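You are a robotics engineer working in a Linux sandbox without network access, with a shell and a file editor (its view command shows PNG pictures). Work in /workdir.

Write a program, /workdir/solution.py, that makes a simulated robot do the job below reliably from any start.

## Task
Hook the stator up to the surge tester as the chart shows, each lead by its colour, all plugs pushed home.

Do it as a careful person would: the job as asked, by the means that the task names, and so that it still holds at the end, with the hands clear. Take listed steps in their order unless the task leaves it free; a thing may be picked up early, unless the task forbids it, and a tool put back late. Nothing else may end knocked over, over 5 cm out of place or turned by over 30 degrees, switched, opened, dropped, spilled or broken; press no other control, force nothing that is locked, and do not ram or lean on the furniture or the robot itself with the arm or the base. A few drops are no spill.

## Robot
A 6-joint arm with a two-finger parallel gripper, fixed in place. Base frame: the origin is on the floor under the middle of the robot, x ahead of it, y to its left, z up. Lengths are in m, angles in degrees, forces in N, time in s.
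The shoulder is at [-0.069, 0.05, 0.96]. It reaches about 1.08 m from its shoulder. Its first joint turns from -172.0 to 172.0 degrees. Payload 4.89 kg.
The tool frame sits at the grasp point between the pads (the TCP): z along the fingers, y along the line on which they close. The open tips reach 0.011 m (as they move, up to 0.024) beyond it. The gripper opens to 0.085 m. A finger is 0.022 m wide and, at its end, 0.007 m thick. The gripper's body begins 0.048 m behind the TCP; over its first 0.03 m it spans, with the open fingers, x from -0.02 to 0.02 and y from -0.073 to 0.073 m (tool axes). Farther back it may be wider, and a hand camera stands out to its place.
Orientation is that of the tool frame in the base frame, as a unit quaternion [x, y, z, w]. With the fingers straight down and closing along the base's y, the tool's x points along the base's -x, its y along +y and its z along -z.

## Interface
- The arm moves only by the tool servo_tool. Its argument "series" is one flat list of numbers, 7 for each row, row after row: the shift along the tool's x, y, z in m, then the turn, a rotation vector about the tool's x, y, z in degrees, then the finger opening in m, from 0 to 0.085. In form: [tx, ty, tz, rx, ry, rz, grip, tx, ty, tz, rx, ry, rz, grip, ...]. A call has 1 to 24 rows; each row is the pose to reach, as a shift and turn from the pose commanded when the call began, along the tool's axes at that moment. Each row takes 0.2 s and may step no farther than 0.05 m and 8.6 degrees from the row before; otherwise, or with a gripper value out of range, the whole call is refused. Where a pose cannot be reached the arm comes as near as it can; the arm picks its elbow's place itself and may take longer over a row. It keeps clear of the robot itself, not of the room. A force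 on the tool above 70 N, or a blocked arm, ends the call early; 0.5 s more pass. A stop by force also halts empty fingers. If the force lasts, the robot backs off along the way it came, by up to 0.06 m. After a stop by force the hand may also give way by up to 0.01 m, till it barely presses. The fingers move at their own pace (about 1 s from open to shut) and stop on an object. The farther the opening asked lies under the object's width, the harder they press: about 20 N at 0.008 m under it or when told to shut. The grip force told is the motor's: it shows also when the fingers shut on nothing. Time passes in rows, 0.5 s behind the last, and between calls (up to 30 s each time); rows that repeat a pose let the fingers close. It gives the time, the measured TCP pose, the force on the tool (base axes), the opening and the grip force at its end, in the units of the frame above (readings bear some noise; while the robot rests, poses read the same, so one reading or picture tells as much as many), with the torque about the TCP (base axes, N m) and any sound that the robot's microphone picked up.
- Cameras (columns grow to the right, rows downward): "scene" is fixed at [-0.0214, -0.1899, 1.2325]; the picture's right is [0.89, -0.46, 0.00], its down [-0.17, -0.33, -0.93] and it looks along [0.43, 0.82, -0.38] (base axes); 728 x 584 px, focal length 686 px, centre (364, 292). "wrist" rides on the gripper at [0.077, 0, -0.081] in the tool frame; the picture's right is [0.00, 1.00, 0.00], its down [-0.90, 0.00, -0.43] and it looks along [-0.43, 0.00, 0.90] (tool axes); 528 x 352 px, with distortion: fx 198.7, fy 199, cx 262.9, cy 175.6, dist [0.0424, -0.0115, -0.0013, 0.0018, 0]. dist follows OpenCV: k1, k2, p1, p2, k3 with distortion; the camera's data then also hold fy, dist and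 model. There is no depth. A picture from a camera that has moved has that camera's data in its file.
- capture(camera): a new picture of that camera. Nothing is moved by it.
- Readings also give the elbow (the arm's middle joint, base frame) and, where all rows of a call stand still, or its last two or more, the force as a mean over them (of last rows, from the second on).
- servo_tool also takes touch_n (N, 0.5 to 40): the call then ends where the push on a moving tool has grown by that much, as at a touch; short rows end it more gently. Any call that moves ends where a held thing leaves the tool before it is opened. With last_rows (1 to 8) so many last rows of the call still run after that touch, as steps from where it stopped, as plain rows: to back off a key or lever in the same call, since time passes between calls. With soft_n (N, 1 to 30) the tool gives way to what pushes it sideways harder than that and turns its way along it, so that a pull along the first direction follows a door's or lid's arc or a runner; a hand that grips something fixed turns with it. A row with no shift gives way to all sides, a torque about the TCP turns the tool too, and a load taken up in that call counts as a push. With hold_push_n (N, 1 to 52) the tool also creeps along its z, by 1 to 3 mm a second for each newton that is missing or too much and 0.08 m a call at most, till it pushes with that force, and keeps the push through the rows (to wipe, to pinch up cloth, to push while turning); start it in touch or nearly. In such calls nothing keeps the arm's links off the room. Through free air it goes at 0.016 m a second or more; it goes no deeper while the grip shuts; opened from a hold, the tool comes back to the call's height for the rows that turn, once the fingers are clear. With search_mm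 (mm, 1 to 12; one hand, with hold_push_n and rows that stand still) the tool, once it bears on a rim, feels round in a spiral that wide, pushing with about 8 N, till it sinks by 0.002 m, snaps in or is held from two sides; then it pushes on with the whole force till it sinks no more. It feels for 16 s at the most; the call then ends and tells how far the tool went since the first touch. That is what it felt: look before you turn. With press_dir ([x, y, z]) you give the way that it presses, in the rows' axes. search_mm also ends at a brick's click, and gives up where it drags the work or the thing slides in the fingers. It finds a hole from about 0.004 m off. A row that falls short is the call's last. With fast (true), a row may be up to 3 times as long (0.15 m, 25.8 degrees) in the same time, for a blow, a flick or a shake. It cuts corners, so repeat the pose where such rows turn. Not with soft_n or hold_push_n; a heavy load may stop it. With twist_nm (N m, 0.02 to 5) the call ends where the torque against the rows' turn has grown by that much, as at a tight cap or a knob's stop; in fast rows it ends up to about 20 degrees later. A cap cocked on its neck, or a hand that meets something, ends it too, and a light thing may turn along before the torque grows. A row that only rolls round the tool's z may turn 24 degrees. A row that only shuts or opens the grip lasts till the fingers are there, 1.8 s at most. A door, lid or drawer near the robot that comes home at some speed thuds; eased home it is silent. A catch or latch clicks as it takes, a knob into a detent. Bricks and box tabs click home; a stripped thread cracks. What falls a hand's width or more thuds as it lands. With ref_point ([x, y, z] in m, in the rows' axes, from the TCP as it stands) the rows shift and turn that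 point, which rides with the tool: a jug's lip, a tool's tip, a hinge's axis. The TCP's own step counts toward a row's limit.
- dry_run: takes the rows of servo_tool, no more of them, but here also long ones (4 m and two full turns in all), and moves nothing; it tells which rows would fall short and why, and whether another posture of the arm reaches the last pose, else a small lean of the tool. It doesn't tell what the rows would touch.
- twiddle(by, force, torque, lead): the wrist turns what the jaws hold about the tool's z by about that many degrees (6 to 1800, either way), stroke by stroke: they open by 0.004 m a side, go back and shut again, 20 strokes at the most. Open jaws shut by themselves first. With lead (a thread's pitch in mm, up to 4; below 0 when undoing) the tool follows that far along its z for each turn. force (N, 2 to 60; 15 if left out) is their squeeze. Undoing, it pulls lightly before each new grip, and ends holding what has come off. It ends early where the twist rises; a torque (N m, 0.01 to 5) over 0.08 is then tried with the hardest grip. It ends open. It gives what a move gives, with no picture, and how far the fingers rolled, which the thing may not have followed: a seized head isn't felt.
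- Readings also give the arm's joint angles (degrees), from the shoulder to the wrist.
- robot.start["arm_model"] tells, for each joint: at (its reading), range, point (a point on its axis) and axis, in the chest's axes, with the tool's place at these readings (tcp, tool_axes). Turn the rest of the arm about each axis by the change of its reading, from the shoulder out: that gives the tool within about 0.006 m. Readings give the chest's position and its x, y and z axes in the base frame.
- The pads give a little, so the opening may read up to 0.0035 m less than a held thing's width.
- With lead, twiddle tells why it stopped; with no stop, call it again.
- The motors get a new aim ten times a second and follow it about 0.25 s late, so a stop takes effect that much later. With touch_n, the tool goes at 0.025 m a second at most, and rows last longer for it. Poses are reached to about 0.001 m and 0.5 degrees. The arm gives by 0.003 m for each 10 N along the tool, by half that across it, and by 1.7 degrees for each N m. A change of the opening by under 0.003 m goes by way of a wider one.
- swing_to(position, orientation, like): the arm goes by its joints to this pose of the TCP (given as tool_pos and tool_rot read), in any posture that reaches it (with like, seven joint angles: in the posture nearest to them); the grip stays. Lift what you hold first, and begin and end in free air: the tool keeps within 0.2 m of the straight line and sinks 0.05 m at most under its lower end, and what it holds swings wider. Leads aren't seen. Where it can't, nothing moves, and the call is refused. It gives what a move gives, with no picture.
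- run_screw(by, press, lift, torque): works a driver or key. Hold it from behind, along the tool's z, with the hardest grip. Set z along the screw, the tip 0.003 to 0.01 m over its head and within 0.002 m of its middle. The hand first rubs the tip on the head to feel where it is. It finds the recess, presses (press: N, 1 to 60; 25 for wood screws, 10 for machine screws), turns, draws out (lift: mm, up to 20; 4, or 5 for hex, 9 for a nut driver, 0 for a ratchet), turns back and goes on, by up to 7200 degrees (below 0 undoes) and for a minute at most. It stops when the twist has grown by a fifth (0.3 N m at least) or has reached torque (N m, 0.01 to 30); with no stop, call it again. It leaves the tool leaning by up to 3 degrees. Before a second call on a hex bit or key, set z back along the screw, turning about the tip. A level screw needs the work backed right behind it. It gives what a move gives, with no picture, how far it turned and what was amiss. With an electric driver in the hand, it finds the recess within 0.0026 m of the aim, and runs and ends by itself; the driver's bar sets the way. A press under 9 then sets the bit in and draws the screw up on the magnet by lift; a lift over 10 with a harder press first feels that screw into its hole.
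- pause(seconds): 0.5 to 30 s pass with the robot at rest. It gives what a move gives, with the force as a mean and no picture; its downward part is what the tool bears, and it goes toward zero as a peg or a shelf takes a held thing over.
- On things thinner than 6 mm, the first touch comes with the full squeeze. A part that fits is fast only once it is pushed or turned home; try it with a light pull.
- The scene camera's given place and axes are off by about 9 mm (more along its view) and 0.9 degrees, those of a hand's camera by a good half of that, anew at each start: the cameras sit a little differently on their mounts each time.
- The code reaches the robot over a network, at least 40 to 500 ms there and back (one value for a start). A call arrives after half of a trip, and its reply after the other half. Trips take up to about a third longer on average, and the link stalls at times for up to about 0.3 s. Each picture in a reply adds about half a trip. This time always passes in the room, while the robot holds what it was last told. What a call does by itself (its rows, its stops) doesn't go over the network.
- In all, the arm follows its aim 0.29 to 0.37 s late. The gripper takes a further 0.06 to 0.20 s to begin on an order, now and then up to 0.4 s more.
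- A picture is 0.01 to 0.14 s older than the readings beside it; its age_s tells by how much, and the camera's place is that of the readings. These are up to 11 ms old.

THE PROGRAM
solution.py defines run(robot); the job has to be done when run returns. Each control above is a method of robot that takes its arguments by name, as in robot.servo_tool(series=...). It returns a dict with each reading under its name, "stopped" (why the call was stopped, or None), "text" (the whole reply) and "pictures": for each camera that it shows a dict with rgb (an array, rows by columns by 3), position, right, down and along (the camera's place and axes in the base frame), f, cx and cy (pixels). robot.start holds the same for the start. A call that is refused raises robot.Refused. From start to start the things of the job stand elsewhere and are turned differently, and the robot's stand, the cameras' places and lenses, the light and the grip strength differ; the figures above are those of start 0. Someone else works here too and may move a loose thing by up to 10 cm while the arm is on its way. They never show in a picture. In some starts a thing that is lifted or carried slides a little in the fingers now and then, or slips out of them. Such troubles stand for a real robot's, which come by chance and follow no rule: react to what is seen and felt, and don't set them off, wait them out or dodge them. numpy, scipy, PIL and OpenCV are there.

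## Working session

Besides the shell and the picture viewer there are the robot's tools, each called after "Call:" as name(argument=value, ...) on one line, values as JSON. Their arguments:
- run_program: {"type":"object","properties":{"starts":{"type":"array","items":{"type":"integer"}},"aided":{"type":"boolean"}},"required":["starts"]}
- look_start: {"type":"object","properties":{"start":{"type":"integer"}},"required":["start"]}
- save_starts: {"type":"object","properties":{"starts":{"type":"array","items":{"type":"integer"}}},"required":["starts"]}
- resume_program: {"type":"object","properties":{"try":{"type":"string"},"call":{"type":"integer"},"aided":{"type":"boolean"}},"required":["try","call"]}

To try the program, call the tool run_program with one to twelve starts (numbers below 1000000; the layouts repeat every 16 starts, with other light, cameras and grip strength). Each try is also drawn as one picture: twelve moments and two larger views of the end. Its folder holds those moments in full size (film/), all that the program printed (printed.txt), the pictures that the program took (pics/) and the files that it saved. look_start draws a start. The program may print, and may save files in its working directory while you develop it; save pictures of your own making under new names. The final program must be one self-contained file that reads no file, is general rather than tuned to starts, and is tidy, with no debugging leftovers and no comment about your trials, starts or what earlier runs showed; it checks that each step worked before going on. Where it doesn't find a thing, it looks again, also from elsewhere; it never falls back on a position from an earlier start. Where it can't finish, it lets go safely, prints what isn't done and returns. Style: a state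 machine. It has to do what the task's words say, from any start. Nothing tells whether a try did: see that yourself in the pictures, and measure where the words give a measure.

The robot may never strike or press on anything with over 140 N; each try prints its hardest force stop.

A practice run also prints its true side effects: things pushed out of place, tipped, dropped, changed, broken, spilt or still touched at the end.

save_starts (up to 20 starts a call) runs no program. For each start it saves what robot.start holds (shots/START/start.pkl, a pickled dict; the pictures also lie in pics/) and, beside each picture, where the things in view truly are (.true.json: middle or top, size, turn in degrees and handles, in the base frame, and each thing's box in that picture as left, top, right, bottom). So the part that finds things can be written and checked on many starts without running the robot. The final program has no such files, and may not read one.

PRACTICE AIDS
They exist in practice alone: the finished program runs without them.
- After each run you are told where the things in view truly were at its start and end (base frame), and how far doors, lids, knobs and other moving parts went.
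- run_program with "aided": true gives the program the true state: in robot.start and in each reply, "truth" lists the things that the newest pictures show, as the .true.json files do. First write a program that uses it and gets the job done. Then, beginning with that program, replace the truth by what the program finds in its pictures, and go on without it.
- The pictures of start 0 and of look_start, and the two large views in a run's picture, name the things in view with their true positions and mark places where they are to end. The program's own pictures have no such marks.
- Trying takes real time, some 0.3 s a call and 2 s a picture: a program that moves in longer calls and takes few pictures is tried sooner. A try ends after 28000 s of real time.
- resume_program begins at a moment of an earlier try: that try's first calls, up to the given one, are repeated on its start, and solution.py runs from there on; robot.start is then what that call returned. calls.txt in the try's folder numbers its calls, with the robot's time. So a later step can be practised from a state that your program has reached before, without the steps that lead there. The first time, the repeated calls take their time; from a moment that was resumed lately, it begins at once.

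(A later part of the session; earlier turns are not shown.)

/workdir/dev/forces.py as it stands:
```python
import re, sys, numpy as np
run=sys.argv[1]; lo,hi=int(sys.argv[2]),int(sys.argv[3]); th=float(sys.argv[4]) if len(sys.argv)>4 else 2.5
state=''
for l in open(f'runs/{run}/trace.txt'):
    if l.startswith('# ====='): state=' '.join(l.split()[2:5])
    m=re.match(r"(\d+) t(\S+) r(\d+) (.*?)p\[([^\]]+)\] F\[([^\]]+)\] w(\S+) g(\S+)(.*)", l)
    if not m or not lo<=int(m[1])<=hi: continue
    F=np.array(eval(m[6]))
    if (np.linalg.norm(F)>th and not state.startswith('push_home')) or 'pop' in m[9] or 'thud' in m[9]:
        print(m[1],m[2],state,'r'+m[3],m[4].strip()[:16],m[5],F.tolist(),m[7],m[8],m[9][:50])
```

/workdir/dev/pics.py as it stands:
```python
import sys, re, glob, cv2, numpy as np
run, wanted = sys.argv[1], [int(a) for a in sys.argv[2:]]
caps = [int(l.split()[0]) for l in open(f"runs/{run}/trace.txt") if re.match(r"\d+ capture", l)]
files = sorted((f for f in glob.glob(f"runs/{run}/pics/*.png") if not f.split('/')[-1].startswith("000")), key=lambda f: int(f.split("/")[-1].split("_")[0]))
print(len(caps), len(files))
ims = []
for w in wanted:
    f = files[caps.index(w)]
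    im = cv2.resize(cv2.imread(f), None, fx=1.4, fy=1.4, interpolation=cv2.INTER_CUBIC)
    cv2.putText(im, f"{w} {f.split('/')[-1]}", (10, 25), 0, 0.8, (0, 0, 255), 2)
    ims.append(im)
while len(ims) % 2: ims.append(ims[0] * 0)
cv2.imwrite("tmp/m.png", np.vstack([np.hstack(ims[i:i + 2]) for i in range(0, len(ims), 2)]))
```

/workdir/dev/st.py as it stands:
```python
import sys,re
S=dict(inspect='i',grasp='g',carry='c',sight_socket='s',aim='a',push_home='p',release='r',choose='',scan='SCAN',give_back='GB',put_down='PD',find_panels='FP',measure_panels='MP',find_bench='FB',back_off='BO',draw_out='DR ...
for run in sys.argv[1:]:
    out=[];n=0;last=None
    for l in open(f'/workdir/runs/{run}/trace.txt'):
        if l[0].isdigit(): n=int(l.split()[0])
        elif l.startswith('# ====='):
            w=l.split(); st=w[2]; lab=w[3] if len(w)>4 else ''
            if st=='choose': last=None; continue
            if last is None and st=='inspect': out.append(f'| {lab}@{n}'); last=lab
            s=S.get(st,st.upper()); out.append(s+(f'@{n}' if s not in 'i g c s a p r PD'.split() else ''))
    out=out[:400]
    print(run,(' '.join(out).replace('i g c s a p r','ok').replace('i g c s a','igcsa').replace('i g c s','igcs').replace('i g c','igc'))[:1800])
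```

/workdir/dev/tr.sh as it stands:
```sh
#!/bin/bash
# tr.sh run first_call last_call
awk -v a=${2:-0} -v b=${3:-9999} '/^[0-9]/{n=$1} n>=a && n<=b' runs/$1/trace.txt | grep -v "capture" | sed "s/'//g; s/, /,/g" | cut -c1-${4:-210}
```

View /workdir/tmp/m.png

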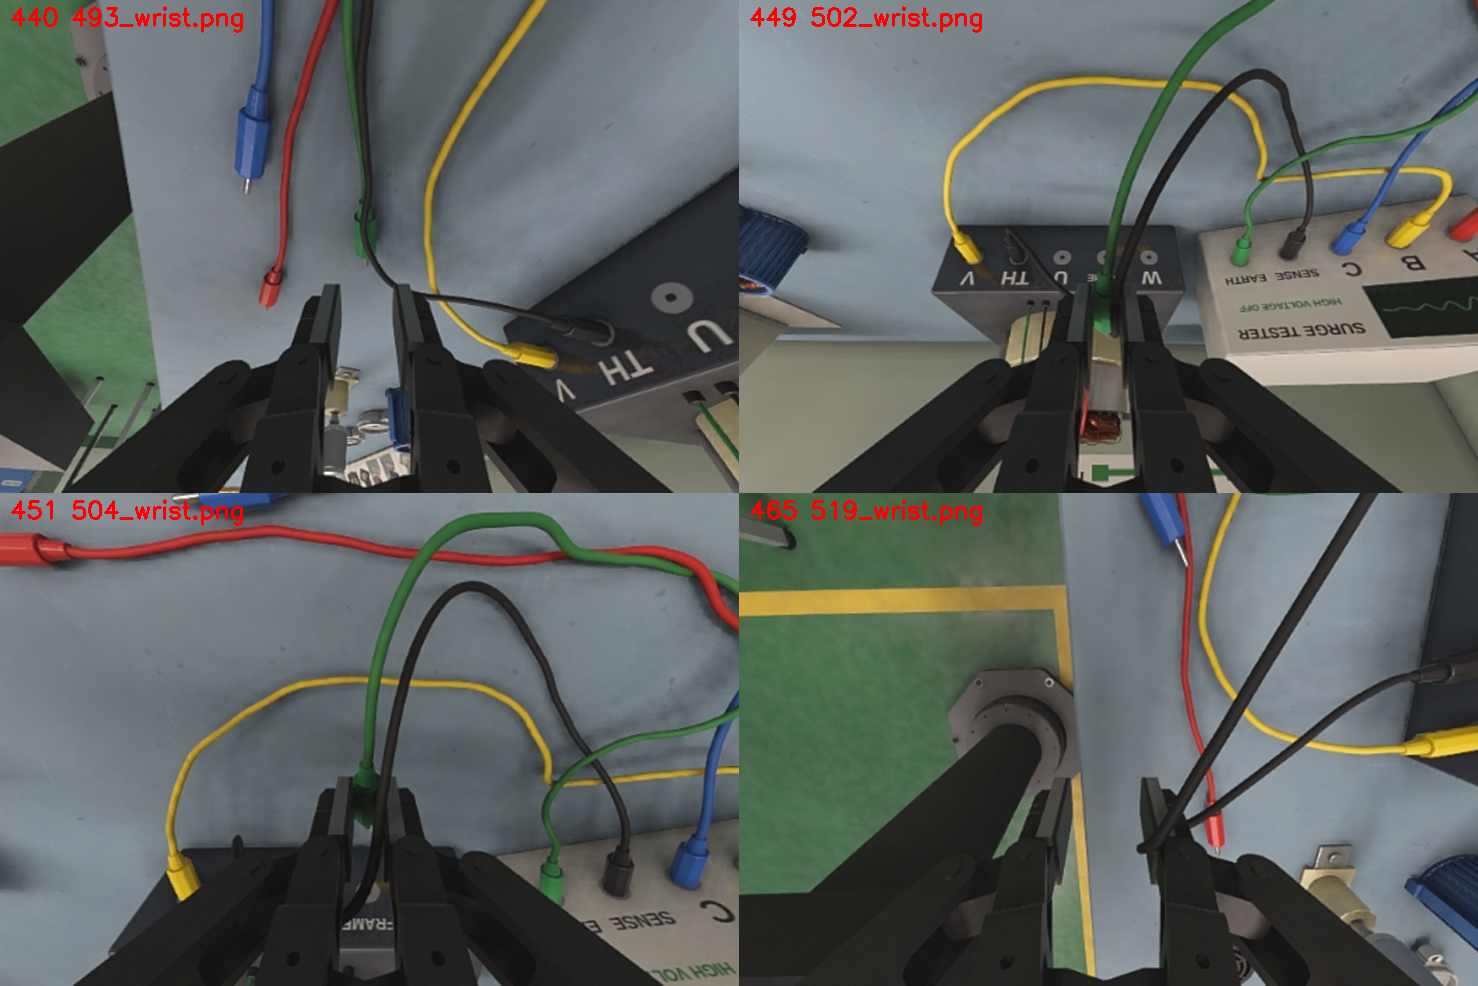

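```bash
cd /workdir && python3 dev/st.py 039_start209 039_start210 | cut -c1-1500; python3 dev/forces.py 039_start209 200 710 3 | grep -v " peel " | cut -c1-150 | head -50; grep -n "fit_seated_plug -> \[black" runs/039_start209/trace.txt
```

```text
039_start209 FB@0 FP@0 MP@3 SCAN@17 FREE_LEAD@23 PEEL@23 FP@41 SCAN@44 FREE_LEAD@50 SCAN@62 FREE_LEAD@69 PEEL@69 FP@111 SCAN@114 FREE_LEAD@120 PEEL@120 FP@142 SCAN@145 FREE_LEAD@151 PEEL@151 FP@184 SCAN@187 FREE_LEAD@193 PEEL@193 FP@215 SCAN@218 | V@224 ok | FRAME@255 i TOW@259 ok | U@306 i g PD ok | B@357 i g PD ok | TH@406 i ok | C@442 ok | W@477 ok | SENSE@505 i ok RESEAT@536 r | EARTH@547 i ok | A@585 ok CHECK@619 RESEAT@627 r CHECK@637 RESEAT@645 r CHECK@657 RESEAT@663 r CHECK@675 RESEAT@681 r CHECK@693 FINISH@701
039_start210 FB@0 FP@0 MP@3 SCAN@17 FREE_LEAD@23 PEEL@23 FP@46 SCAN@49 | TH@55 i DRAW@58 i DRAW@76 i DRAW@94 i g i g PD ok | V@176 ok | SENSE@209 ok | U@243 ok | B@276 i ok | EARTH@310 ok | FRAME@343 i i TOW@355 i i g PD i g PD ok | W@449 ok | A@482 i ok | C@522 i FP@530 SCAN@533 CHECK@539 SCAN@546 FETCH@553 SCAN@570 FETCH@578 SCAN@595 FETCH@603 SCAN@621 CHECK@628 SCAN@635 FETCH@642 SCAN@659 FETCH@667 SCAN@684 | C@692 i i FP@704 SCAN@707 FETCH@713 SCAN@728 CHECK@736 SCAN@743 FETCH@750 SCAN@767 FETCH@775 SCAN@788 FETCH@796 SCAN@810 CHECK@818 SCAN@825 FETCH@831 SCAN@848 FETCH@856 SCAN@871 FETCH@879 SCAN@896 | C@904 i i FP@915 SCAN@918 CHECK@924 FINISH@931
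520 1101.6 grasp SENSE black r3  0.364, -0.4904, 0.7695 [-1.4, 0.3, 3.4] 0.0133 12.9  
521 1103.0 grasp SENSE black r3  0.3641, -0.4905, 0.7694 [-1.7, 0.1, 4.0] 0.0133 21.6  
543 1160.3 reseat SENSE black r6  0.4864, -0.5693, 0.7996 [-10.4, 9.9, 2.3] 0.0128 21.7  
544 1161.7 reseat SENSE black r3  0.4865, -0.5694, 0.7996 [-11.0, 10.3, 2.8] 0.0128 21.6  
634 1354.2 reseat A red r6  0.4857, -0.5689, 0.7996 [-11.9, 9.8, 3.8] 0.0128 22.4  
635 1355.8 reseat A red r4  0.4856, -0.5688, 0.7993 [-5.2, 2.7, 2.1] 0.0128 21.9  
654 1386.6 reseat SENSE black r6  0.485, -0.5679, 0.8002 [-11.2, 9.4, 2.5] 0.0127 21.8  
655 1388.2 reseat SENSE black r4  0.4849, -0.5678, 0.7999 [-3.3, -0.3, 0.1] 0.0127 21.4  
672 1424.0 reseat SENSE black r6  0.4841, -0.5677, 0.8 [-10.7, 10.1, 1.6] 0.0129 22.0  
673 1425.7 reseat SENSE black r4  0.4839, -0.5677, 0.7997 [-1.3, 3.3, -0.1] 0.0129 22.2  
690 1453.4 reseat SENSE black r6  0.4844, -0.5674, 0.8 [-11.2, 10.2, 0.4] 0.0126 21.9  
691 1455.0 reseat SENSE black r4  0.4842, -0.5675, 0.7998 [-4.5, 2.7, -0.2] 0.0126 21.3  
978:# fit_seated_plug -> [black, 0.0019, 0.9655]
993:# fit_seated_plug -> [black, 0.0001, 0.6034]
1024:# fit_seated_plug -> [black, 0.0033, 0.9464]
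1039:# fit_seated_plug -> [black, 0.0003, 0.6182]
1070:# fit_seated_plug -> [black, 0.0032, 0.9836]
1085:# fit_seated_plug -> [black, 0.0002, 0.678]
1116:# fit_seated_plug -> [black, 0.0034, 0.9231]
1131:# fit_seated_plug -> [black, 0.0012, 0.5]
1164:# fit_seated_plug -> [black, 0.0033, 0.9833]
1179:# fit_seated_plug -> [black, 0.0, 0.7458]
```

```bash
cd /workdir && dev/tr.sh 039_start209 513 546 170 | grep -v "^# \(loose\|replace\|way_\|is_in\)"; dev/py dev/pics.py 039_start209 $(grep -E "^(51[0-9]|52[0-9]|62[0-9]) capture" runs/039_start209/trace.txt | cut -d' ' -f1 | tail -5 | head -4 | tr '\n' ' ')
```

```text
513 t1088.2 r4  p[0.3656,-0.4902,0.9009] F[-0.7,-0.3,0.0] w0.0236 g0.0 
514 t1092.4 r3 {touch_n: 8} p[0.3652,-0.4891,0.8167] F[0.5,1.2,0.5] w0.0236 g0.2 
# grasp -> pinch P[0.3638,-0.492,0.7668] y294 t20 w23 cr0.01
516 t1094.8 r2 {touch_n: 4} p[0.3647,-0.4904,0.7891] F[0.3,0.2,-0.4] w0.0225 g0.1 
517 t1096.4 r4 {touch_n: 3} p[0.3646,-0.4893,0.7728] F[0.7,0.2,0.5] w0.0225 g0.3 
518 t1098.6 r8 {touch_n: 2} p[0.365,-0.4897,0.7669] F[0.1,0.3,1.6] w0.0225 g0.1 {stopped: stopped in row 7: the force on the tool changed by as much a}
519 t1099.6 r1  p[0.3639,-0.4899,0.7679] F[-0.9,0.6,-0.1] w0.0225 g0.8 
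# touch_down -> -0.0001
520 t1101.6 r3  p[0.364,-0.4904,0.7695] F[-1.4,0.3,3.4] w0.0133 g12.9 
# grip_lightly -> -0.0001
521 t1103.0 r3  p[0.3641,-0.4905,0.7694] F[-1.7,0.1,4.0] w0.0133 g21.6 
# ===== carry SENSE black cpu52
522 t1109.5 r8 {touch_n: 4} p[0.4223,-0.5062,0.8838] F[-0.5,0.1,-1.6] w0.0131 g21.4 
# ===== sight_socket SENSE black cpu52
# ===== aim SENSE black cpu52
524 t1112.9 r4 {touch_n: 4} p[0.4316,-0.5138,0.8285] F[-0.1,0.0,0.4] w0.0131 g21.9 
# refit -> [hold[-1.7,0.0,25.0] y0.0 t20.7,hold[-1.7,0.6,25.3] y0.4 t22.6,0.963]
# roll_at -> 0.0
526 t1117.4 r7 {touch_n: 4} p[0.4712,-0.5555,0.8025] F[-0.8,0.3,-0.5] w0.0131 g21.6 
527 t1118.4 r1 {touch_n: 4} p[0.4746,-0.5573,0.8022] F[-0.8,-0.6,0.0] w0.0131 g22.2 
528 t1119.4 r1 {touch_n: 4} p[0.4734,-0.5579,0.8021] F[-0.3,-0.2,-1.3] w0.0131 g21.6 
529 t1120.4 r1 {touch_n: 4} p[0.4732,-0.5567,0.8023] F[-0.3,-0.1,-0.1] w0.0131 g21.9 
# ===== push_home SENSE black cpu52
530 t1122.3 r7 {touch_n: 3} p[0.479,-0.5616,0.8026] F[-0.6,-2.0,0.6] w0.0131 g21.8 {stopped: stopped in row 6: the force on the tool changed by as much a}
531 t1140.8 r5 {hold_push_n: 9,search_mm: 5,press_dir: [-0.94,0.0,0.35]} p[0.4851,-0.5701,0.8054] F[-5.7,4.3,-0.5] w0.0131 g21.5 {the tool went since the first touch: [0.
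532 t1142.4 r4  p[0.4855,-0.5707,0.8049] F[-11.3,11.1,-2.0] w0.0131 g22.2 
533 t1144.0 r4  p[0.4854,-0.5704,0.8045] F[-3.5,1.2,-3.4] w0.0131 g21.8 
# press -> [False,hold[-1.7,0.6,25.0] y0.0 t20.7,hold[-1.1,0.6,26.9] y0.0 t19.7]
534 t1145.7 r4 {touch_n: 8} p[0.4852,-0.5703,0.8046] F[-0.5,-0.9,-4.2] w0.0131 g21.7 {stopped: stopped in row 4: the force on the tool changed by as much a}
# ===== release SENSE black cpu52
535 t1147.3 r3  p[0.485,-0.5703,0.8066] F[-0.2,0.2,-0.6] w0.0219 g0.1 
536 t1149.1 r5  p[0.4632,-0.5483,0.8661] F[-0.2,0.4,-0.3] w0.0219 g0.0 
# ===== choose SENSE black cpu52
# ===== reseat SENSE black cpu52
# roll_at -> 0.0
537 t1150.2 r1  p[0.4658,-0.5488,0.86] F[0.2,-0.1,-0.3] w0.0219 g0.1 
538 t1152.7 r3 {touch_n: 4} p[0.4835,-0.5659,0.8253] F[-0.5,-0.3,0.1] w0.0219 g0.1 
539 t1154.5 r2 {touch_n: 3} p[0.4872,-0.57,0.8006] F[-1.1,0.2,1.2] w0.0219 g0.1 
540 t1155.5 r1 {touch_n: 3} p[0.487,-0.569,0.8005] F[-0.2,-0.1,-0.3] w0.0219 g0.1 
541 t1156.5 r1 {touch_n: 3} p[0.4861,-0.5689,0.7994] F[1.1,0.7,0.1] w0.0219 g0.1 
542 t1158.3 r3  p[0.486,-0.5688,0.7993] F[-0.5,0.4,0.2] w0.0128 g22.0 
543 t1160.3 r6  p[0.4864,-0.5693,0.7996] F[-10.4,9.9,2.3] w0.0128 g21.7 
544 t1161.7 r3  p[0.4865,-0.5694,0.7996] F[-11.0,10.3,2.8] w0.0128 g21.6 
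545 t1163.2 r4  p[0.4864,-0.5692,0.7993] F[-2.7,0.5,-0.0] w0.0128 g21.5 
# press -> [False,hold[-2.3,0.0,22.4] y0.0 t20.0,hold[-2.9,0.4,22.0] y0.5 t19.9]
# ===== release SENSE black cpu52
546 t1164.9 r3  p[0.4872,-0.5692,0.8001] F[-0.6,-0.3,0.1] w0.0219 g0.2 
93 93
```

View /workdir/tmp/m.png

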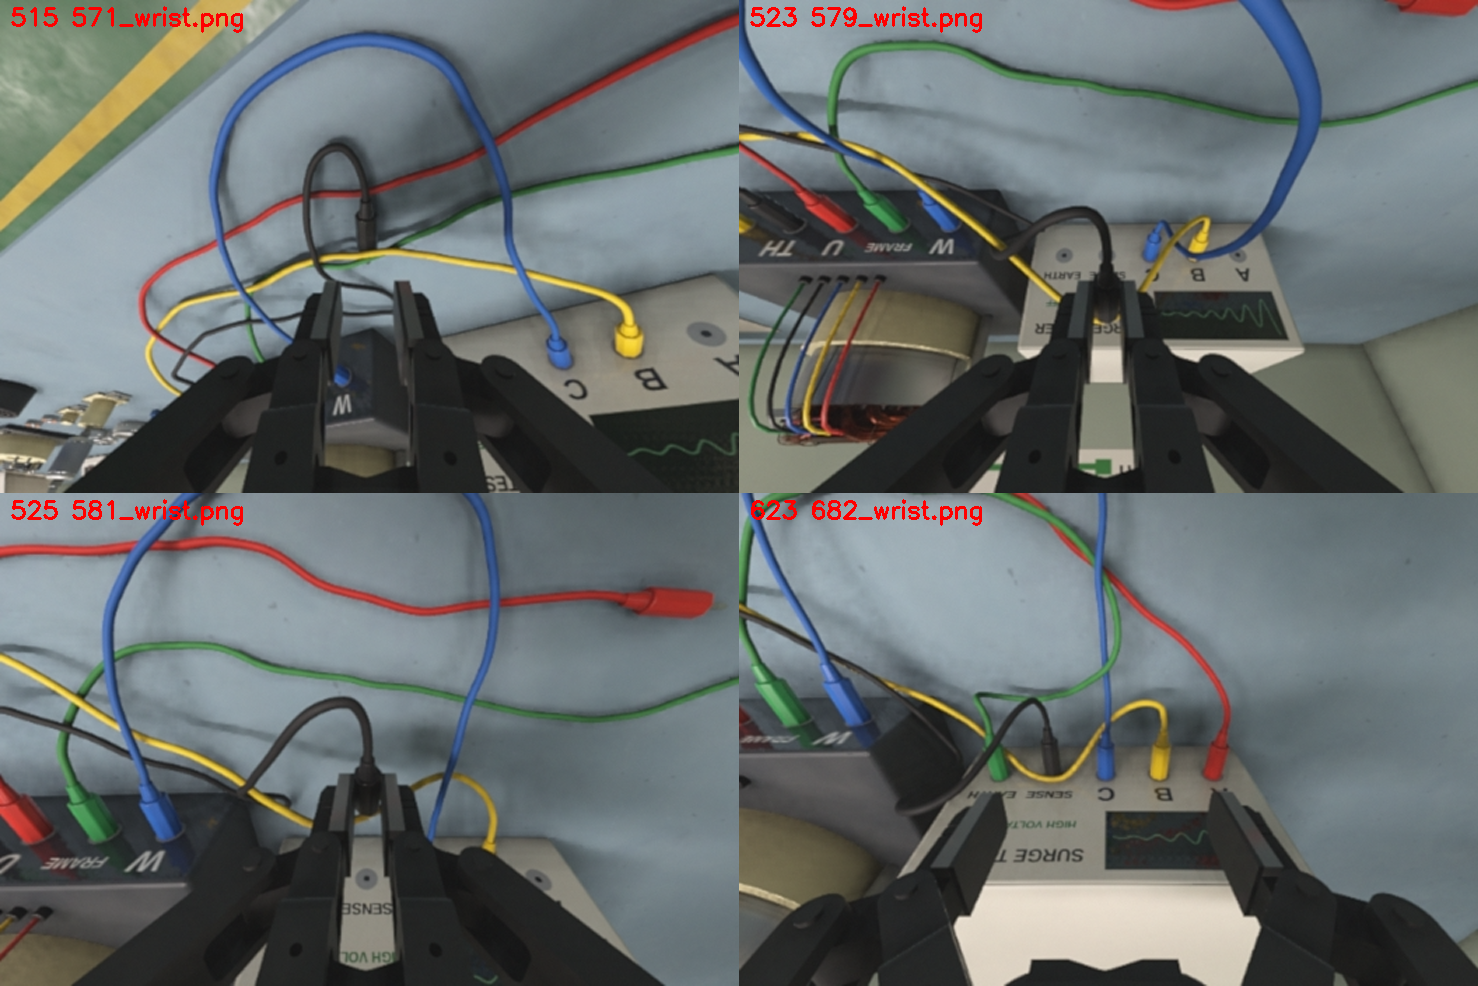

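```bash
cd /workdir && dev/tr.sh 039_start210 482 570 150 | grep -v "^# \(way_\|is_in\|fit\|judge\|refit\|roll\|press\|grip\|touch\)" | awk '/^#/ || NR%1==0' | sed -n '1,14p;58,110p'; dev/py dev/pics.py 039_start210 $(grep -E "^(48[0-9]|49[0-9]|52[0-9]|55[0-9]) capture" runs/039_start210/trace.txt | cut -d' ' -f1 | tr '\n' ' ')
```

```text
482 t959.4 r5  p[0.3817,0.4478,0.861] F[-0.6,0.1,-0.2] w0.0216 g0.0 
# ===== choose W blue cpu26
# ===== inspect A red cpu26
483 t960.5 r1  p[0.3826,0.4451,0.8987] F[1.2,0.4,-0.6] w0.0216 g0.0 
484 t964.3 r15  p[0.2333,0.78,0.9014] F[-0.2,0.8,0.2] w0.0295 g0.0 
485 t968.3 r2 {touch_n: 8} p[0.236,0.7819,0.8256] F[-1.2,0.4,0.4] w0.0295 g0.1 
# loose_plugs -> []
487 t970.0 r2  p[0.2323,0.7778,0.8982] F[0.0,-0.7,0.5] w0.0295 g0.0 
488 t973.9 r15  p[0.3301,0.7138,0.899] F[0.9,1.0,-0.1] w0.0855 g0.2 
489 t975.2 r1 {touch_n: 8} p[0.3265,0.7138,0.8863] F[0.5,0.1,0.8] w0.0855 g0.1 
# loose_plugs -> [red@[0.2827,0.6604,0.7465] y70.5 p-0.0 c34]
# replace_plug -> red@[0.2827,0.6604,0.7465] y70.5 p-0.0 c34
# ===== inspect A red cpu27
491 t976.8 r1  p[0.3268,0.7124,0.9015] F[0.0,0.2,0.2] w0.0855 g0.0 
527 t1050.2 r2  p[0.1827,0.7413,0.9008] F[0.0,0.3,-0.6] w0.0297 g0.0 
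528 t1053.9 r14  p[0.2667,0.6633,0.8999] F[-0.9,-0.3,0.4] w0.0846 g0.0 
529 t1055.3 r1 {touch_n: 8} p[0.2665,0.6642,0.8875] F[0.6,0.2,-0.9] w0.0846 g0.0 
# loose_plugs -> []
# ===== find_panels C blue cpu28
531 t1056.8 r1  p[0.2665,0.6643,0.8998] F[-1.1,0.1,-0.6] w0.0846 g0.1 
532 t1058.9 r6  p[0.3072,0.5733,0.9948] F[0.0,-0.5,1.0] w0.0846 g0.0 
# ===== scan C blue cpu31
534 t1064.3 r5  p[0.4097,0.6902,0.9555] F[0.0,-0.4,0.1] w0.0846 g0.0 
536 t1066.9 r7  p[0.369,0.4568,0.9616] F[-0.6,-0.4,-0.3] w0.0846 g0.0 
538 t1069.5 r7  p[0.3375,0.2113,0.9584] F[0.3,0.2,1.0] w0.0846 g0.1 
# loose_plugs -> []
# loose_plugs -> []
# loose_plugs -> []
# loose_plugs -> []
# loose_plugs -> []
# clutter -> 951
# ===== choose C blue cpu35
# ===== check C blue cpu35
540 t1076.6 r11  p[0.4295,0.6252,0.9036] F[0.7,-0.4,0.5] w0.0846 g0.0 
541 t1078.8 r1 {touch_n: 8} p[0.4217,0.6296,0.8701] F[-1.1,0.6,-0.4] w0.0846 g0.0 
543 t1080.5 r1  p[0.423,0.6292,0.8985] F[0.8,-0.2,0.3] w0.0846 g0.1 
544 t1082.9 r7  p[0.3831,0.3685,0.8988] F[-0.3,-1.1,0.4] w0.0846 g0.0 
545 t1084.9 r1 {touch_n: 8} p[0.3846,0.3679,0.8703] F[-0.1,0.1,-0.1] w0.0846 g0.1 
# ===== scan C blue cpu36
547 t1086.6 r1  p[0.3848,0.3676,0.899] F[0.1,-0.6,0.3] w0.0846 g0.1 
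548 t1088.4 r5  p[0.2548,0.261,0.9604] F[-0.1,0.0,0.1] w0.0846 g0.0 
550 t1090.8 r6  p[0.2875,0.4922,0.9604] F[-0.5,-0.4,0.9] w0.0846 g0.1 
552 t1093.5 r7  p[0.3237,0.7312,0.9553] F[0.5,0.4,-0.5] w0.0846 g0.0 
# loose_plugs -> []
# loose_plugs -> []
# loose_plugs -> []
# loose_plugs -> []
# loose_plugs -> []
# clutter -> 829
# ===== fetch W blue cpu38
554 t1098.0 r7  p[0.3297,0.4645,0.951] F[-1.1,-0.1,-0.5] w0.0846 g0.1 
# cable_pinch -> pinch P[0.2359,0.4579,0.766] y157 t10 w14 cr0.15
556 t1103.8 r22  p[0.2468,0.46,0.9034] F[-0.6,-0.5,-0.3] w0.0138 g0.1 
557 t1105.1 r2  p[0.2381,0.4588,0.8985] F[1.2,0.8,-0.2] w0.0138 g0.1 
558 t1109.2 r3 {touch_n: 8} p[0.2348,0.458,0.8165] F[0.5,0.3,0.2] w0.0138 g0.1 
559 t1111.2 r2 {touch_n: 4} p[0.2374,0.4588,0.787] F[0.2,-0.6,-0.6] w0.0138 g0.0 
560 t1112.3 r1 {touch_n: 4} p[0.2384,0.4586,0.7882] F[-0.1,-0.6,1.0] w0.0138 g0.0 
561 t1113.4 r1 {touch_n: 4} p[0.2369,0.4579,0.7882] F[-0.9,0.2,-0.3] w0.0138 g0.0 
562 t1115.0 r4 {touch_n: 3} p[0.2379,0.4565,0.7713] F[0.1,-0.3,-0.4] w0.0138 g0.1 
563 t1117.0 r8 {touch_n: 2} p[0.2375,0.4578,0.7673] F[-0.6,0.0,0.1] w0.0138 g0.1 {stopped: stopped in row 6: the force on the tool changed by as much 
564 t1118.1 r1  p[0.2375,0.4578,0.7673] F[-0.4,0.0,0.9] w0.0138 g0.0 
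565 t1119.9 r3  p[0.2377,0.4577,0.7674] F[0.3,-0.2,0.1] w0.0028 g33.7 
566 t1127.0 r17 {touch_n: 5} p[0.3237,0.5683,0.7833] F[-0.5,-0.1,0.7] w0.0028 g34.2 
567 t1128.9 r6 {touch_n: 2.5} p[0.324,0.5678,0.7739] F[0.5,0.0,1.6] w0.0028 g33.5 {stopped: stopped in row 6: the force on the tool changed by as much
568 t1130.7 r3  p[0.3241,0.5679,0.7743] F[0.2,0.7,1.1] w0.0136 g0.2 
569 t1132.4 r4  p[0.3236,0.567,0.8401] F[-0.4,-0.4,0.1] w0.0138 g0.0 
570 t1134.0 r4  p[0.3238,0.567,0.8399] F[-0.2,-0.2,-0.3] w0.0138 g0.3 
162 162
```

View /workdir/tmp/m.png

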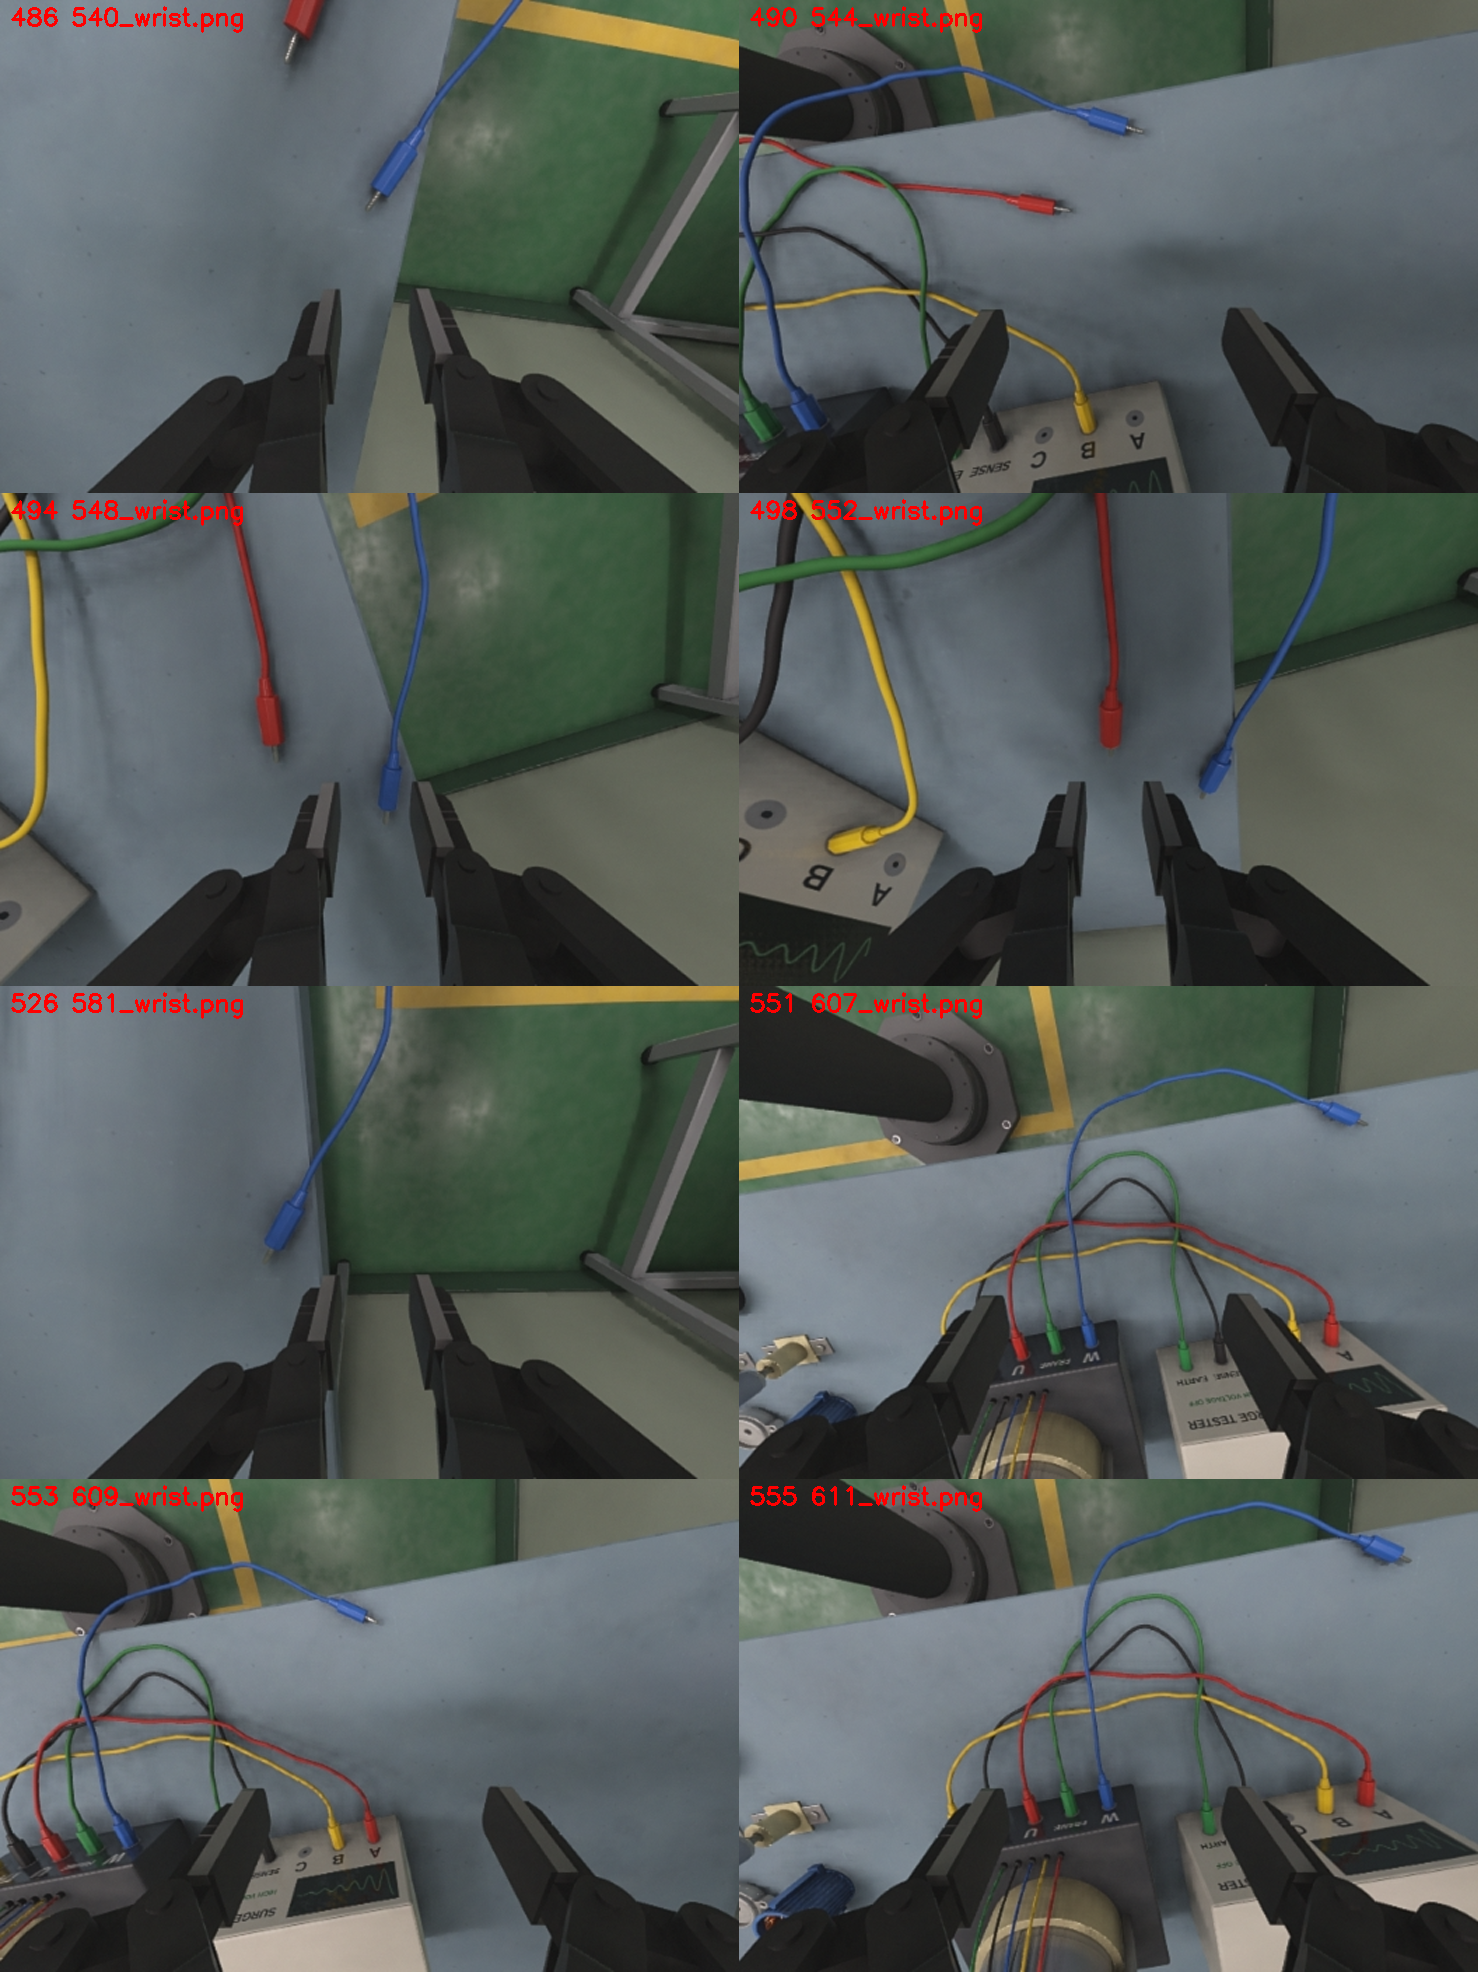

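```bash
cd /workdir && sed -n 1,290p src/p3_leads.py
```

```text
# ---------------------------------------------------------------- leads and plugs in pictures

FULL_TINT = {"red": 0.4, "yellow": 0.28, "green": 0.16, "blue": 0.2}
REST_Z = BENCH_Z + BODY_RADIUS
MAP_STEP = 0.001


def cylinder_points(back, front, back_radius, front_radius):
    """The two rims of a piece of a plug whose axis is x."""
    around = np.linspace(0, 2 * np.pi, 16, endpoint=False)
    return np.vstack([np.column_stack([np.full(16, x), radius * np.cos(around), radius * np.sin(around)])
                      for x, radius in ((back, back_radius), (front, front_radius))])


PLUG_BODY = cylinder_points(-BODY_HALF, BODY_HALF, 0.0062, 0.0062)
PLUG_BOOT = cylinder_points(-BODY_HALF - BOOT_LENGTH, -BODY_HALF, 0.003, 0.0043)
PLUG_PIN = cylinder_points(BODY_HALF, BODY_HALF + PIN_LENGTH, 0.0022, 0.0022)
PLUG_TAIL = cylinder_points(-0.04, -BODY_HALF - BOOT_LENGTH, 0.004, 0.003)


class Plug:
    """The middle of a plug's body, and the yaw and the upward pitch of its pin."""

    def __init__(self, colour, place, yaw, pitch=0.0):
        self.colour, self.place, self.yaw, self.pitch = colour, np.array(place, float), yaw, pitch
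        self.axis = np.cos(pitch) * heading(yaw) + np.sin(pitch) * UP
        self.cable = None

    def carry(self, points):
        side = left_of(self.yaw)
        return points @ np.array([self.axis, side, np.cross(self.axis, side)]) + self.place

    def along(self, distance):
        return self.place + distance * self.axis


def inside_outline(pixels, corners):
    """How many pixels deep each pixel lies in the convex hull of some corners."""
    hull = corners[cv2.convexHull(corners.astype(np.float32), returnPoints=False)[:, 0]]
    edges = np.roll(hull, -1, 0) - hull
    normals = np.column_stack([-edges[:, 1], edges[:, 0]]) / np.maximum(np.hypot(*edges.T), 1e-9)[:, None]
    return (pixels @ normals.T - np.sum(hull * normals, 1)).min(1)


class LeadView:
    """A view with, for each colour, the share of each pixel that a lead of that colour covers."""

    def __init__(self, view, panels, hand_margin=2):
        self.view = view
        self.boxes = np.zeros(view.rgb.shape[:2], np.uint8)
        for panel in panels:
            for corners in panel.outlines():
                pixels = view.project(corners[(corners - view.place) @ view.axes[:, 2] > 0.01])
                if len(pixels):
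                    cv2.fillConvexPoly(self.boxes, cv2.convexHull(np.round(pixels).astype(np.int32)), 1)
        self.boxes = cv2.dilate(self.boxes, disc(1)) > 0
        self.hand = view.hand_mask(hand_margin)
        self.open = ~(self.boxes | self.hand)
        rgb = cv2.GaussianBlur(view.rgb, (0, 0), 0.6)
        ground = self._bench_colour(rgb)
        hue, strength = tint(rgb, ground)
        self.bare = cv2.medianBlur((strength < 0.035).astype(np.uint8), 3).astype(np.float32)
        bright_enough = np.clip((rgb.max(2) - 12) / 12, 0, 1)
        self.cover = {}
        for colour, (middle, spread) in HUES.items():
            off = np.abs((hue - middle + 180) % 360 - 180)
            share = np.clip((strength - 0.02) / (FULL_TINT[colour] - 0.02), 0, 1)
            self.cover[colour] = (share * np.clip((spread + 5 - off) / 10, 0, 1) * bright_enough).astype(np.float32)
        self.cover["black"] = self._black_cover(rgb, ground, strength * np.cos(rad(hue - 15)))

    def _black_cover(self, rgb, ground, warmth):
        """Black is what is darker than the bench around it, and neither a coloured lead nor the fringe of one."""
        coloured = cv2.dilate((np.max(list(self.cover.values()), 0) > 0.45).astype(np.uint8), disc(1)) > 0
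        red, blue = rgb[..., 0], rgb[..., 2]
        undecided = np.indices(blue.shape).sum(0) % 2 * 255
        reach = int(0.026 * self.view.focal[0] / max(self.view.place[2] - BENCH_Z, 0.1))
        local = cv2.medianBlur(np.where(self.open & ~coloured, blue, undecided).astype(np.uint8), 2 * reach + 1)
        darkness = 1 - blue / np.maximum(local, 1) + 3 * np.clip(warmth, -0.1, 0.06)
        fringe = np.clip((red / np.maximum(local * ground[0] / ground[2], 1) - 0.85) / 0.15, 0, 1)
        return (np.clip((darkness - 0.1) / 0.5, 0, 1) * (1 - fringe) * ~coloured).astype(np.float32)

    def _bench_colour(self, rgb):
        """The commonest colour among the open pixels that look steeply down."""
        rows, columns = np.nonzero(self.open[::4, ::4])
        rays = self.view.rays(np.column_stack([columns, rows]) * 4)
        steep = np.argsort(rays[:, 2] / np.linalg.norm(rays, axis=1))[:len(rays) * 2 // 3]
        colours = rgb[rows[steep] * 4, columns[steep] * 4]
        bluish = colours[:, 2] > 0.93 * colours[:, 1]
        strength = tint(colours, np.median(colours[bluish] if bluish.any() else colours, 0))[1]
        return np.median(colours[strength <= np.median(strength)], 0)

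    def others(self, colour):
        return np.max([cover for name, cover in self.cover.items() if name != colour], 0)


class BenchMap:
    """The leads on the bench around a place, seen from above; each spot from the view that sees it most steeply."""

    def __init__(self, lead_views, middle, half_size):
        count = int(half_size / MAP_STEP)
        self.views = lead_views
        self.corner = at_height(middle, BENCH_Z + 0.005) - (count * MAP_STEP, count * MAP_STEP, 0)
        cells = np.indices((2 * count + 1,) * 2).transpose(1, 2, 0) * MAP_STEP
        grid = self.corner + np.dstack([cells, np.zeros(cells.shape[:2])])
        steepest = np.full(grid.shape[:2], 0.45)
        self.bare = np.zeros(grid.shape[:2], np.float32)
        self.cover = {colour: np.zeros(grid.shape[:2], np.float32) for colour in COLOURS}
        for seen in lead_views:
            pixels = seen.view.project(grid).astype(np.float32)
            to_camera = seen.view.place - grid
            steepness = to_camera[..., 2] / np.linalg.norm(to_camera, axis=2)
            better = (cv2.remap(seen.open.astype(np.float32), pixels, None, cv2.INTER_LINEAR) > 0.99) & (
                steepness > steepest)
            steepest[better] = steepness[better]
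            for layer, image in [(self.bare, seen.bare)] + [(self.cover[name], seen.cover[name]) for name in COLOURS]:
                layer[better] = cv2.remap(image, pixels, None, cv2.INTER_LINEAR)[better]
        self.grid, self.unseen = grid, (steepest == 0.45).astype(np.float32)

    def cut_off(self, beyond):
        """Forget the cells that are not on the bench."""
        self.unseen[beyond] = 1.0
        for layer in (self.bare, *self.cover.values()):
            layer[beyond] = 0.0

    def clutter(self, plugs):
        """Points under the things on the bench that are too bulky to be leads."""
        other = ((self.bare < 0.5) & (self.unseen < 0.5)).astype(np.uint8)
        for plug in plugs:
            cells = np.round((np.vstack([plug.along(BODY_HALF), plug.cable]) - self.corner)[:, 1::-1] / MAP_STEP)
            cv2.polylines(other, [cells.astype(np.int32)], False, 0, 18)
        return self.grid[::4, ::4][cv2.morphologyEx(other, cv2.MORPH_OPEN, disc(11))[::4, ::4] > 0]

    def read(self, layer, points):
        cells = np.moveaxis((points[..., :2] - self.corner[:2]) / MAP_STEP, -1, 0)
        return ndimage.map_coordinates(layer, cells.reshape(2, -1), order=1).reshape(cells.shape[1:])

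    def others(self, colour):
        return np.max([cover for name, cover in self.cover.items() if name != colour], 0)

    def front_edge(self, front, yaw):
        """The bench's front edge, as its inward direction and how far along that it lies; None if it does not show."""
        aside, best = np.arange(-0.4, 0.4, 0.004)[:, None], (0.3, None)
        outs = np.arange(0.1, 0.4, 0.001)
        for inward in yaw + rad(np.arange(-25, 25.1, 0.5)):
            lines = front - outs[:, None, None] * heading(inward) + aside * left_of(inward)
            seen = 1 - self.read(self.unseen, lines)
            bare = np.sum(self.read(self.bare, lines) * seen, 1) / np.maximum(seen.sum(1), 1)
            drop = (bare[:-4] - bare[4:]) * (seen.mean(1)[4:] > 0.3)
            if drop.max() > best[0]:
                best = drop.max(), (heading(inward), front @ heading(inward) - outs[np.argmax(drop) + 2])
        return best[1]

    def plugs(self, colour):
        """The plugs of this colour that lie in view, each with its cable, the most convincing first."""
        plugs = []
        for score, guess in self._candidates(colour)[:8]:
            if len(self.cable(guess, 0.06)) < 8:
                continue
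            for seen in sorted(self.views, key=lambda seen: np.linalg.norm(seen.view.place - guess.place))[:2]:
                plug, agreement = fit_lying_plug([seen], guess)
                if score + agreement > 1.8 and np.linalg.norm(plug.place - guess.place) < 0.012:
                    plug.cable = self.cable(plug, LEAD_LENGTH - 0.02)
                    plugs.append((score + agreement + 0.002 * len(plug.cable), plug))
                    break
        return [plug for _, plug in sorted(plugs, key=lambda entry: -entry[0])]

    def _candidates(self, colour):
        """Where a body-sized patch of this colour ends a thin line, as (score, plug), the best first."""
        cover = self.cover[colour]
        filled = np.maximum(cover, 0.6 * self.others(colour))
        thick, wide = (cv2.filter2D(cover, -1, disc(radius) / disc(radius).sum()) for radius in (5, 14))
        contrast = thick - 0.3 * wide
        peaks = np.argwhere((contrast == cv2.dilate(contrast, disc(9))) & (thick > 0.55) & (wide < 0.85))
        peaks = peaks[np.argsort(-contrast[tuple(peaks.T)])[:60]]
        yaws = rad(np.arange(0, 360, 7.5))
        axes = np.array([[heading(yaw), left_of(yaw)] for yaw in yaws])
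        shifts = np.array([(along, aside) for along in np.arange(-12, 13, 2) for aside in (-2, 0, 2)]) * 0.001
        zones = [(filled, 1.0, range(-12, 13, 3), (-4, 0, 4)), (cover, -1.0, range(-14, 15, 4), (-12, 12)),
                 (cover, -0.5, (20, 24, 30, 36), (-5, 0, 5)), (filled, 0.5, (-18, -22, -26, -30, -34), (0,)),
                 (cover, -0.3, (-22, -26), (-7, 7))]
        found = []
        for peak in peaks:
            places = self.corner + np.r_[peak * MAP_STEP, 0] + shifts @ axes
            score = 0.0
            for layer, weight, alongs, asides in zones:
                zone = np.array([(along, aside) for along in alongs for aside in asides]) * 0.001 @ axes
                score = score + weight * self.read(layer, places[:, :, None] + zone[:, None]).mean(2)
            turned, shifted = np.unravel_index(np.argmax(score), score.shape)
            plug = Plug(colour, at_height(places[turned, shifted], REST_Z), yaws[turned])
            found.append((score[turned, shifted], plug))
        plugs = []
        for score, plug in sorted(found, key=lambda entry: -entry[0]):
            if score > 0.8 and all(np.linalg.norm(plug.place - other.place) > 0.02 for _, other in plugs):
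                plugs.append((score, plug))
        return plugs

    def cable(self, plug, length):
        """Points 5 mm apart along a plug's cable, from its boot on, as far as it can be followed."""
        cover = self.cover[plug.colour]
        worth = np.maximum(cover, 0.3 * self.others(plug.colour)) - 0.3
        bends = rad(np.array([0, -6, 6, -14, 14, -24, 24]))
        paths = plug.along(-BODY_HALF - BOOT_LENGTH)[None, None]
        yaws, scores = np.array([plug.yaw + np.pi]), np.zeros(1)
        best, best_score = paths[0], 0.0
        for _ in range(int(length / 0.005)):
            yaws = (yaws[:, None] + bends).ravel()
            parents = np.repeat(np.arange(len(paths)), len(bends))
            ends = paths[parents, -1] + 0.005 * np.column_stack([np.cos(yaws), np.sin(yaws), 0 * yaws])
            scores = scores[parents] + self.read(worth, ends) - 0.8 * np.tile(bends, len(paths)) ** 2
            order = np.argsort(-scores)
            kinds = np.round(np.column_stack([ends[order, :2] / 0.003, yaws[order] / rad(12)]))
            keep = order[np.sort(np.unique(kinds, axis=0, return_index=True)[1])[:60]]
            paths = np.concatenate([paths[parents[keep]], ends[keep, None]], 1)
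            yaws, scores = yaws[keep], scores[keep]
            if scores[0] > best_score:
                best, best_score = paths[0], scores[0]
            elif scores[0] < best_score - 1.5:
                break
        return best


class Outline:
    """The edge of a plug as one view shows it. In the fingers' shade colours fade, so there darkness counts too."""

    def __init__(self, seen, plug, in_shade=False):
        self.seen, self.view, self.image = seen, seen.view, seen.cover[plug.colour]
        if plug.colour == "black" or in_shade:
            grey = cv2.GaussianBlur(self.view.rgb.mean(2), (0, 0), 0.6)
            column, row = np.clip(self.view.project(plug.place), 0, self.view.size - 1).astype(int)
            grey /= np.percentile(grey[max(row - 30, 0):row + 30, max(column - 20, 0):column + 20], 85)
            dark = np.clip((0.7 - grey) / 0.4, 0, 1)
            self.image = -grey / 0.6 if plug.colour == "black" else np.maximum(self.image, dark)

    def _read(self, image, pixels, outside=0.0):
        return ndimage.map_coordinates(image, np.moveaxis(pixels, -1, 0)[::-1], float, 1, cval=outside)

    def rim(self, plug):
        """Points of the plug, in its own frame, that make its outline here, and the outward direction at each."""
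        pieces = (PLUG_BODY, PLUG_BOOT, PLUG_PIN, PLUG_TAIL)
        corners = [self.view.project(plug.carry(piece)) for piece in pieces]
        points, normals = [], []
        for index in (0, 1):
            order = cv2.convexHull(corners[index].astype(np.float32), returnPoints=False)[:, 0]
            for start, end in zip(order, np.roll(order, -1)):
                edge = corners[index][end] - corners[index][start]
                count = int(np.hypot(*edge) / 1.5) + 1
                shares = (np.arange(count)[:, None] + 0.5) / count
                points.append(pieces[index][start] * (1 - shares) + pieces[index][end] * shares)
                normals.append(np.tile((edge[1], -edge[0], index), (count, 1)))
        points, normals = np.vstack(points), np.vstack(normals)
        owners, normals = normals[:, 2], normals[:, :2] / np.maximum(np.hypot(*normals.T[:2]), 1e-9)[:, None]
        pixels = self.view.project(plug.carry(points))
        shown = self._read(self.seen.hand, pixels + 1.5 * normals, 1.0) < 0.3
        for index, hull in enumerate(corners):
            shown &= (owners == index) | (inside_outline(pixels, hull) < (-0.5 if index < 2 else 0.3))
        return points[shown], normals[shown]

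    def slopes(self, plug, points, normals, offsets):
        """How steeply the plug's colour falls off outward, at some offsets from each outline point."""
        pixels = self.view.project(plug.carry(points))[:, None] + normals[:, None] * offsets[:, None]
        step = 0.75 * normals[:, None]
        return self._read(self.image, pixels - step) - self._read(self.image, pixels + step)

    def edges(self, plug, reach):
        """The outline points whose edge is found within `reach` pixels: points, normals, edge pixels and weights."""
        points, normals = self.rim(plug)
        offsets = np.arange(-reach, reach + 0.01, 0.25)
        slopes = self.slopes(plug, points, normals, offsets)
        best = np.argmax(slopes * (1 - 0.4 * (offsets / reach) ** 2), 1)[:, None]
        peak = np.take_along_axis(slopes, best, 1)
        near = np.maximum(slopes - 0.6 * peak, 0) * (np.abs(offsets - offsets[best]) <= 1.5) + 1e-9
        pixels = self.view.project(plug.carry(points)) + normals * (near @ offsets / near.sum(1))[:, None]
        return points, normals, pixels, np.clip((peak[:, 0] - 0.04) / 0.12, 0, 1)

    def agreement(self, plug):
        """The share of the outline that has an edge on it."""
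        points, normals = self.rim(plug)
        if len(points) < 8:
            return 0.0
        slopes = self.slopes(plug, points, normals, np.arange(-3.5, 3.6, 0.5))
        on_it = slopes[:, 5:10].max(1)
        return float(np.mean((on_it > 0.07) & (on_it > 0.75 * slopes.max(1))))


def fit_plug(lead_views, make, spread, starts=(), in_shade=False):
    """Fit a plug's outline. `make` builds the plug from some changes, which may be about as large as `spread`.

    Returns the plug and its agreement with the worst view. `starts` are other changes worth beginning with.
```

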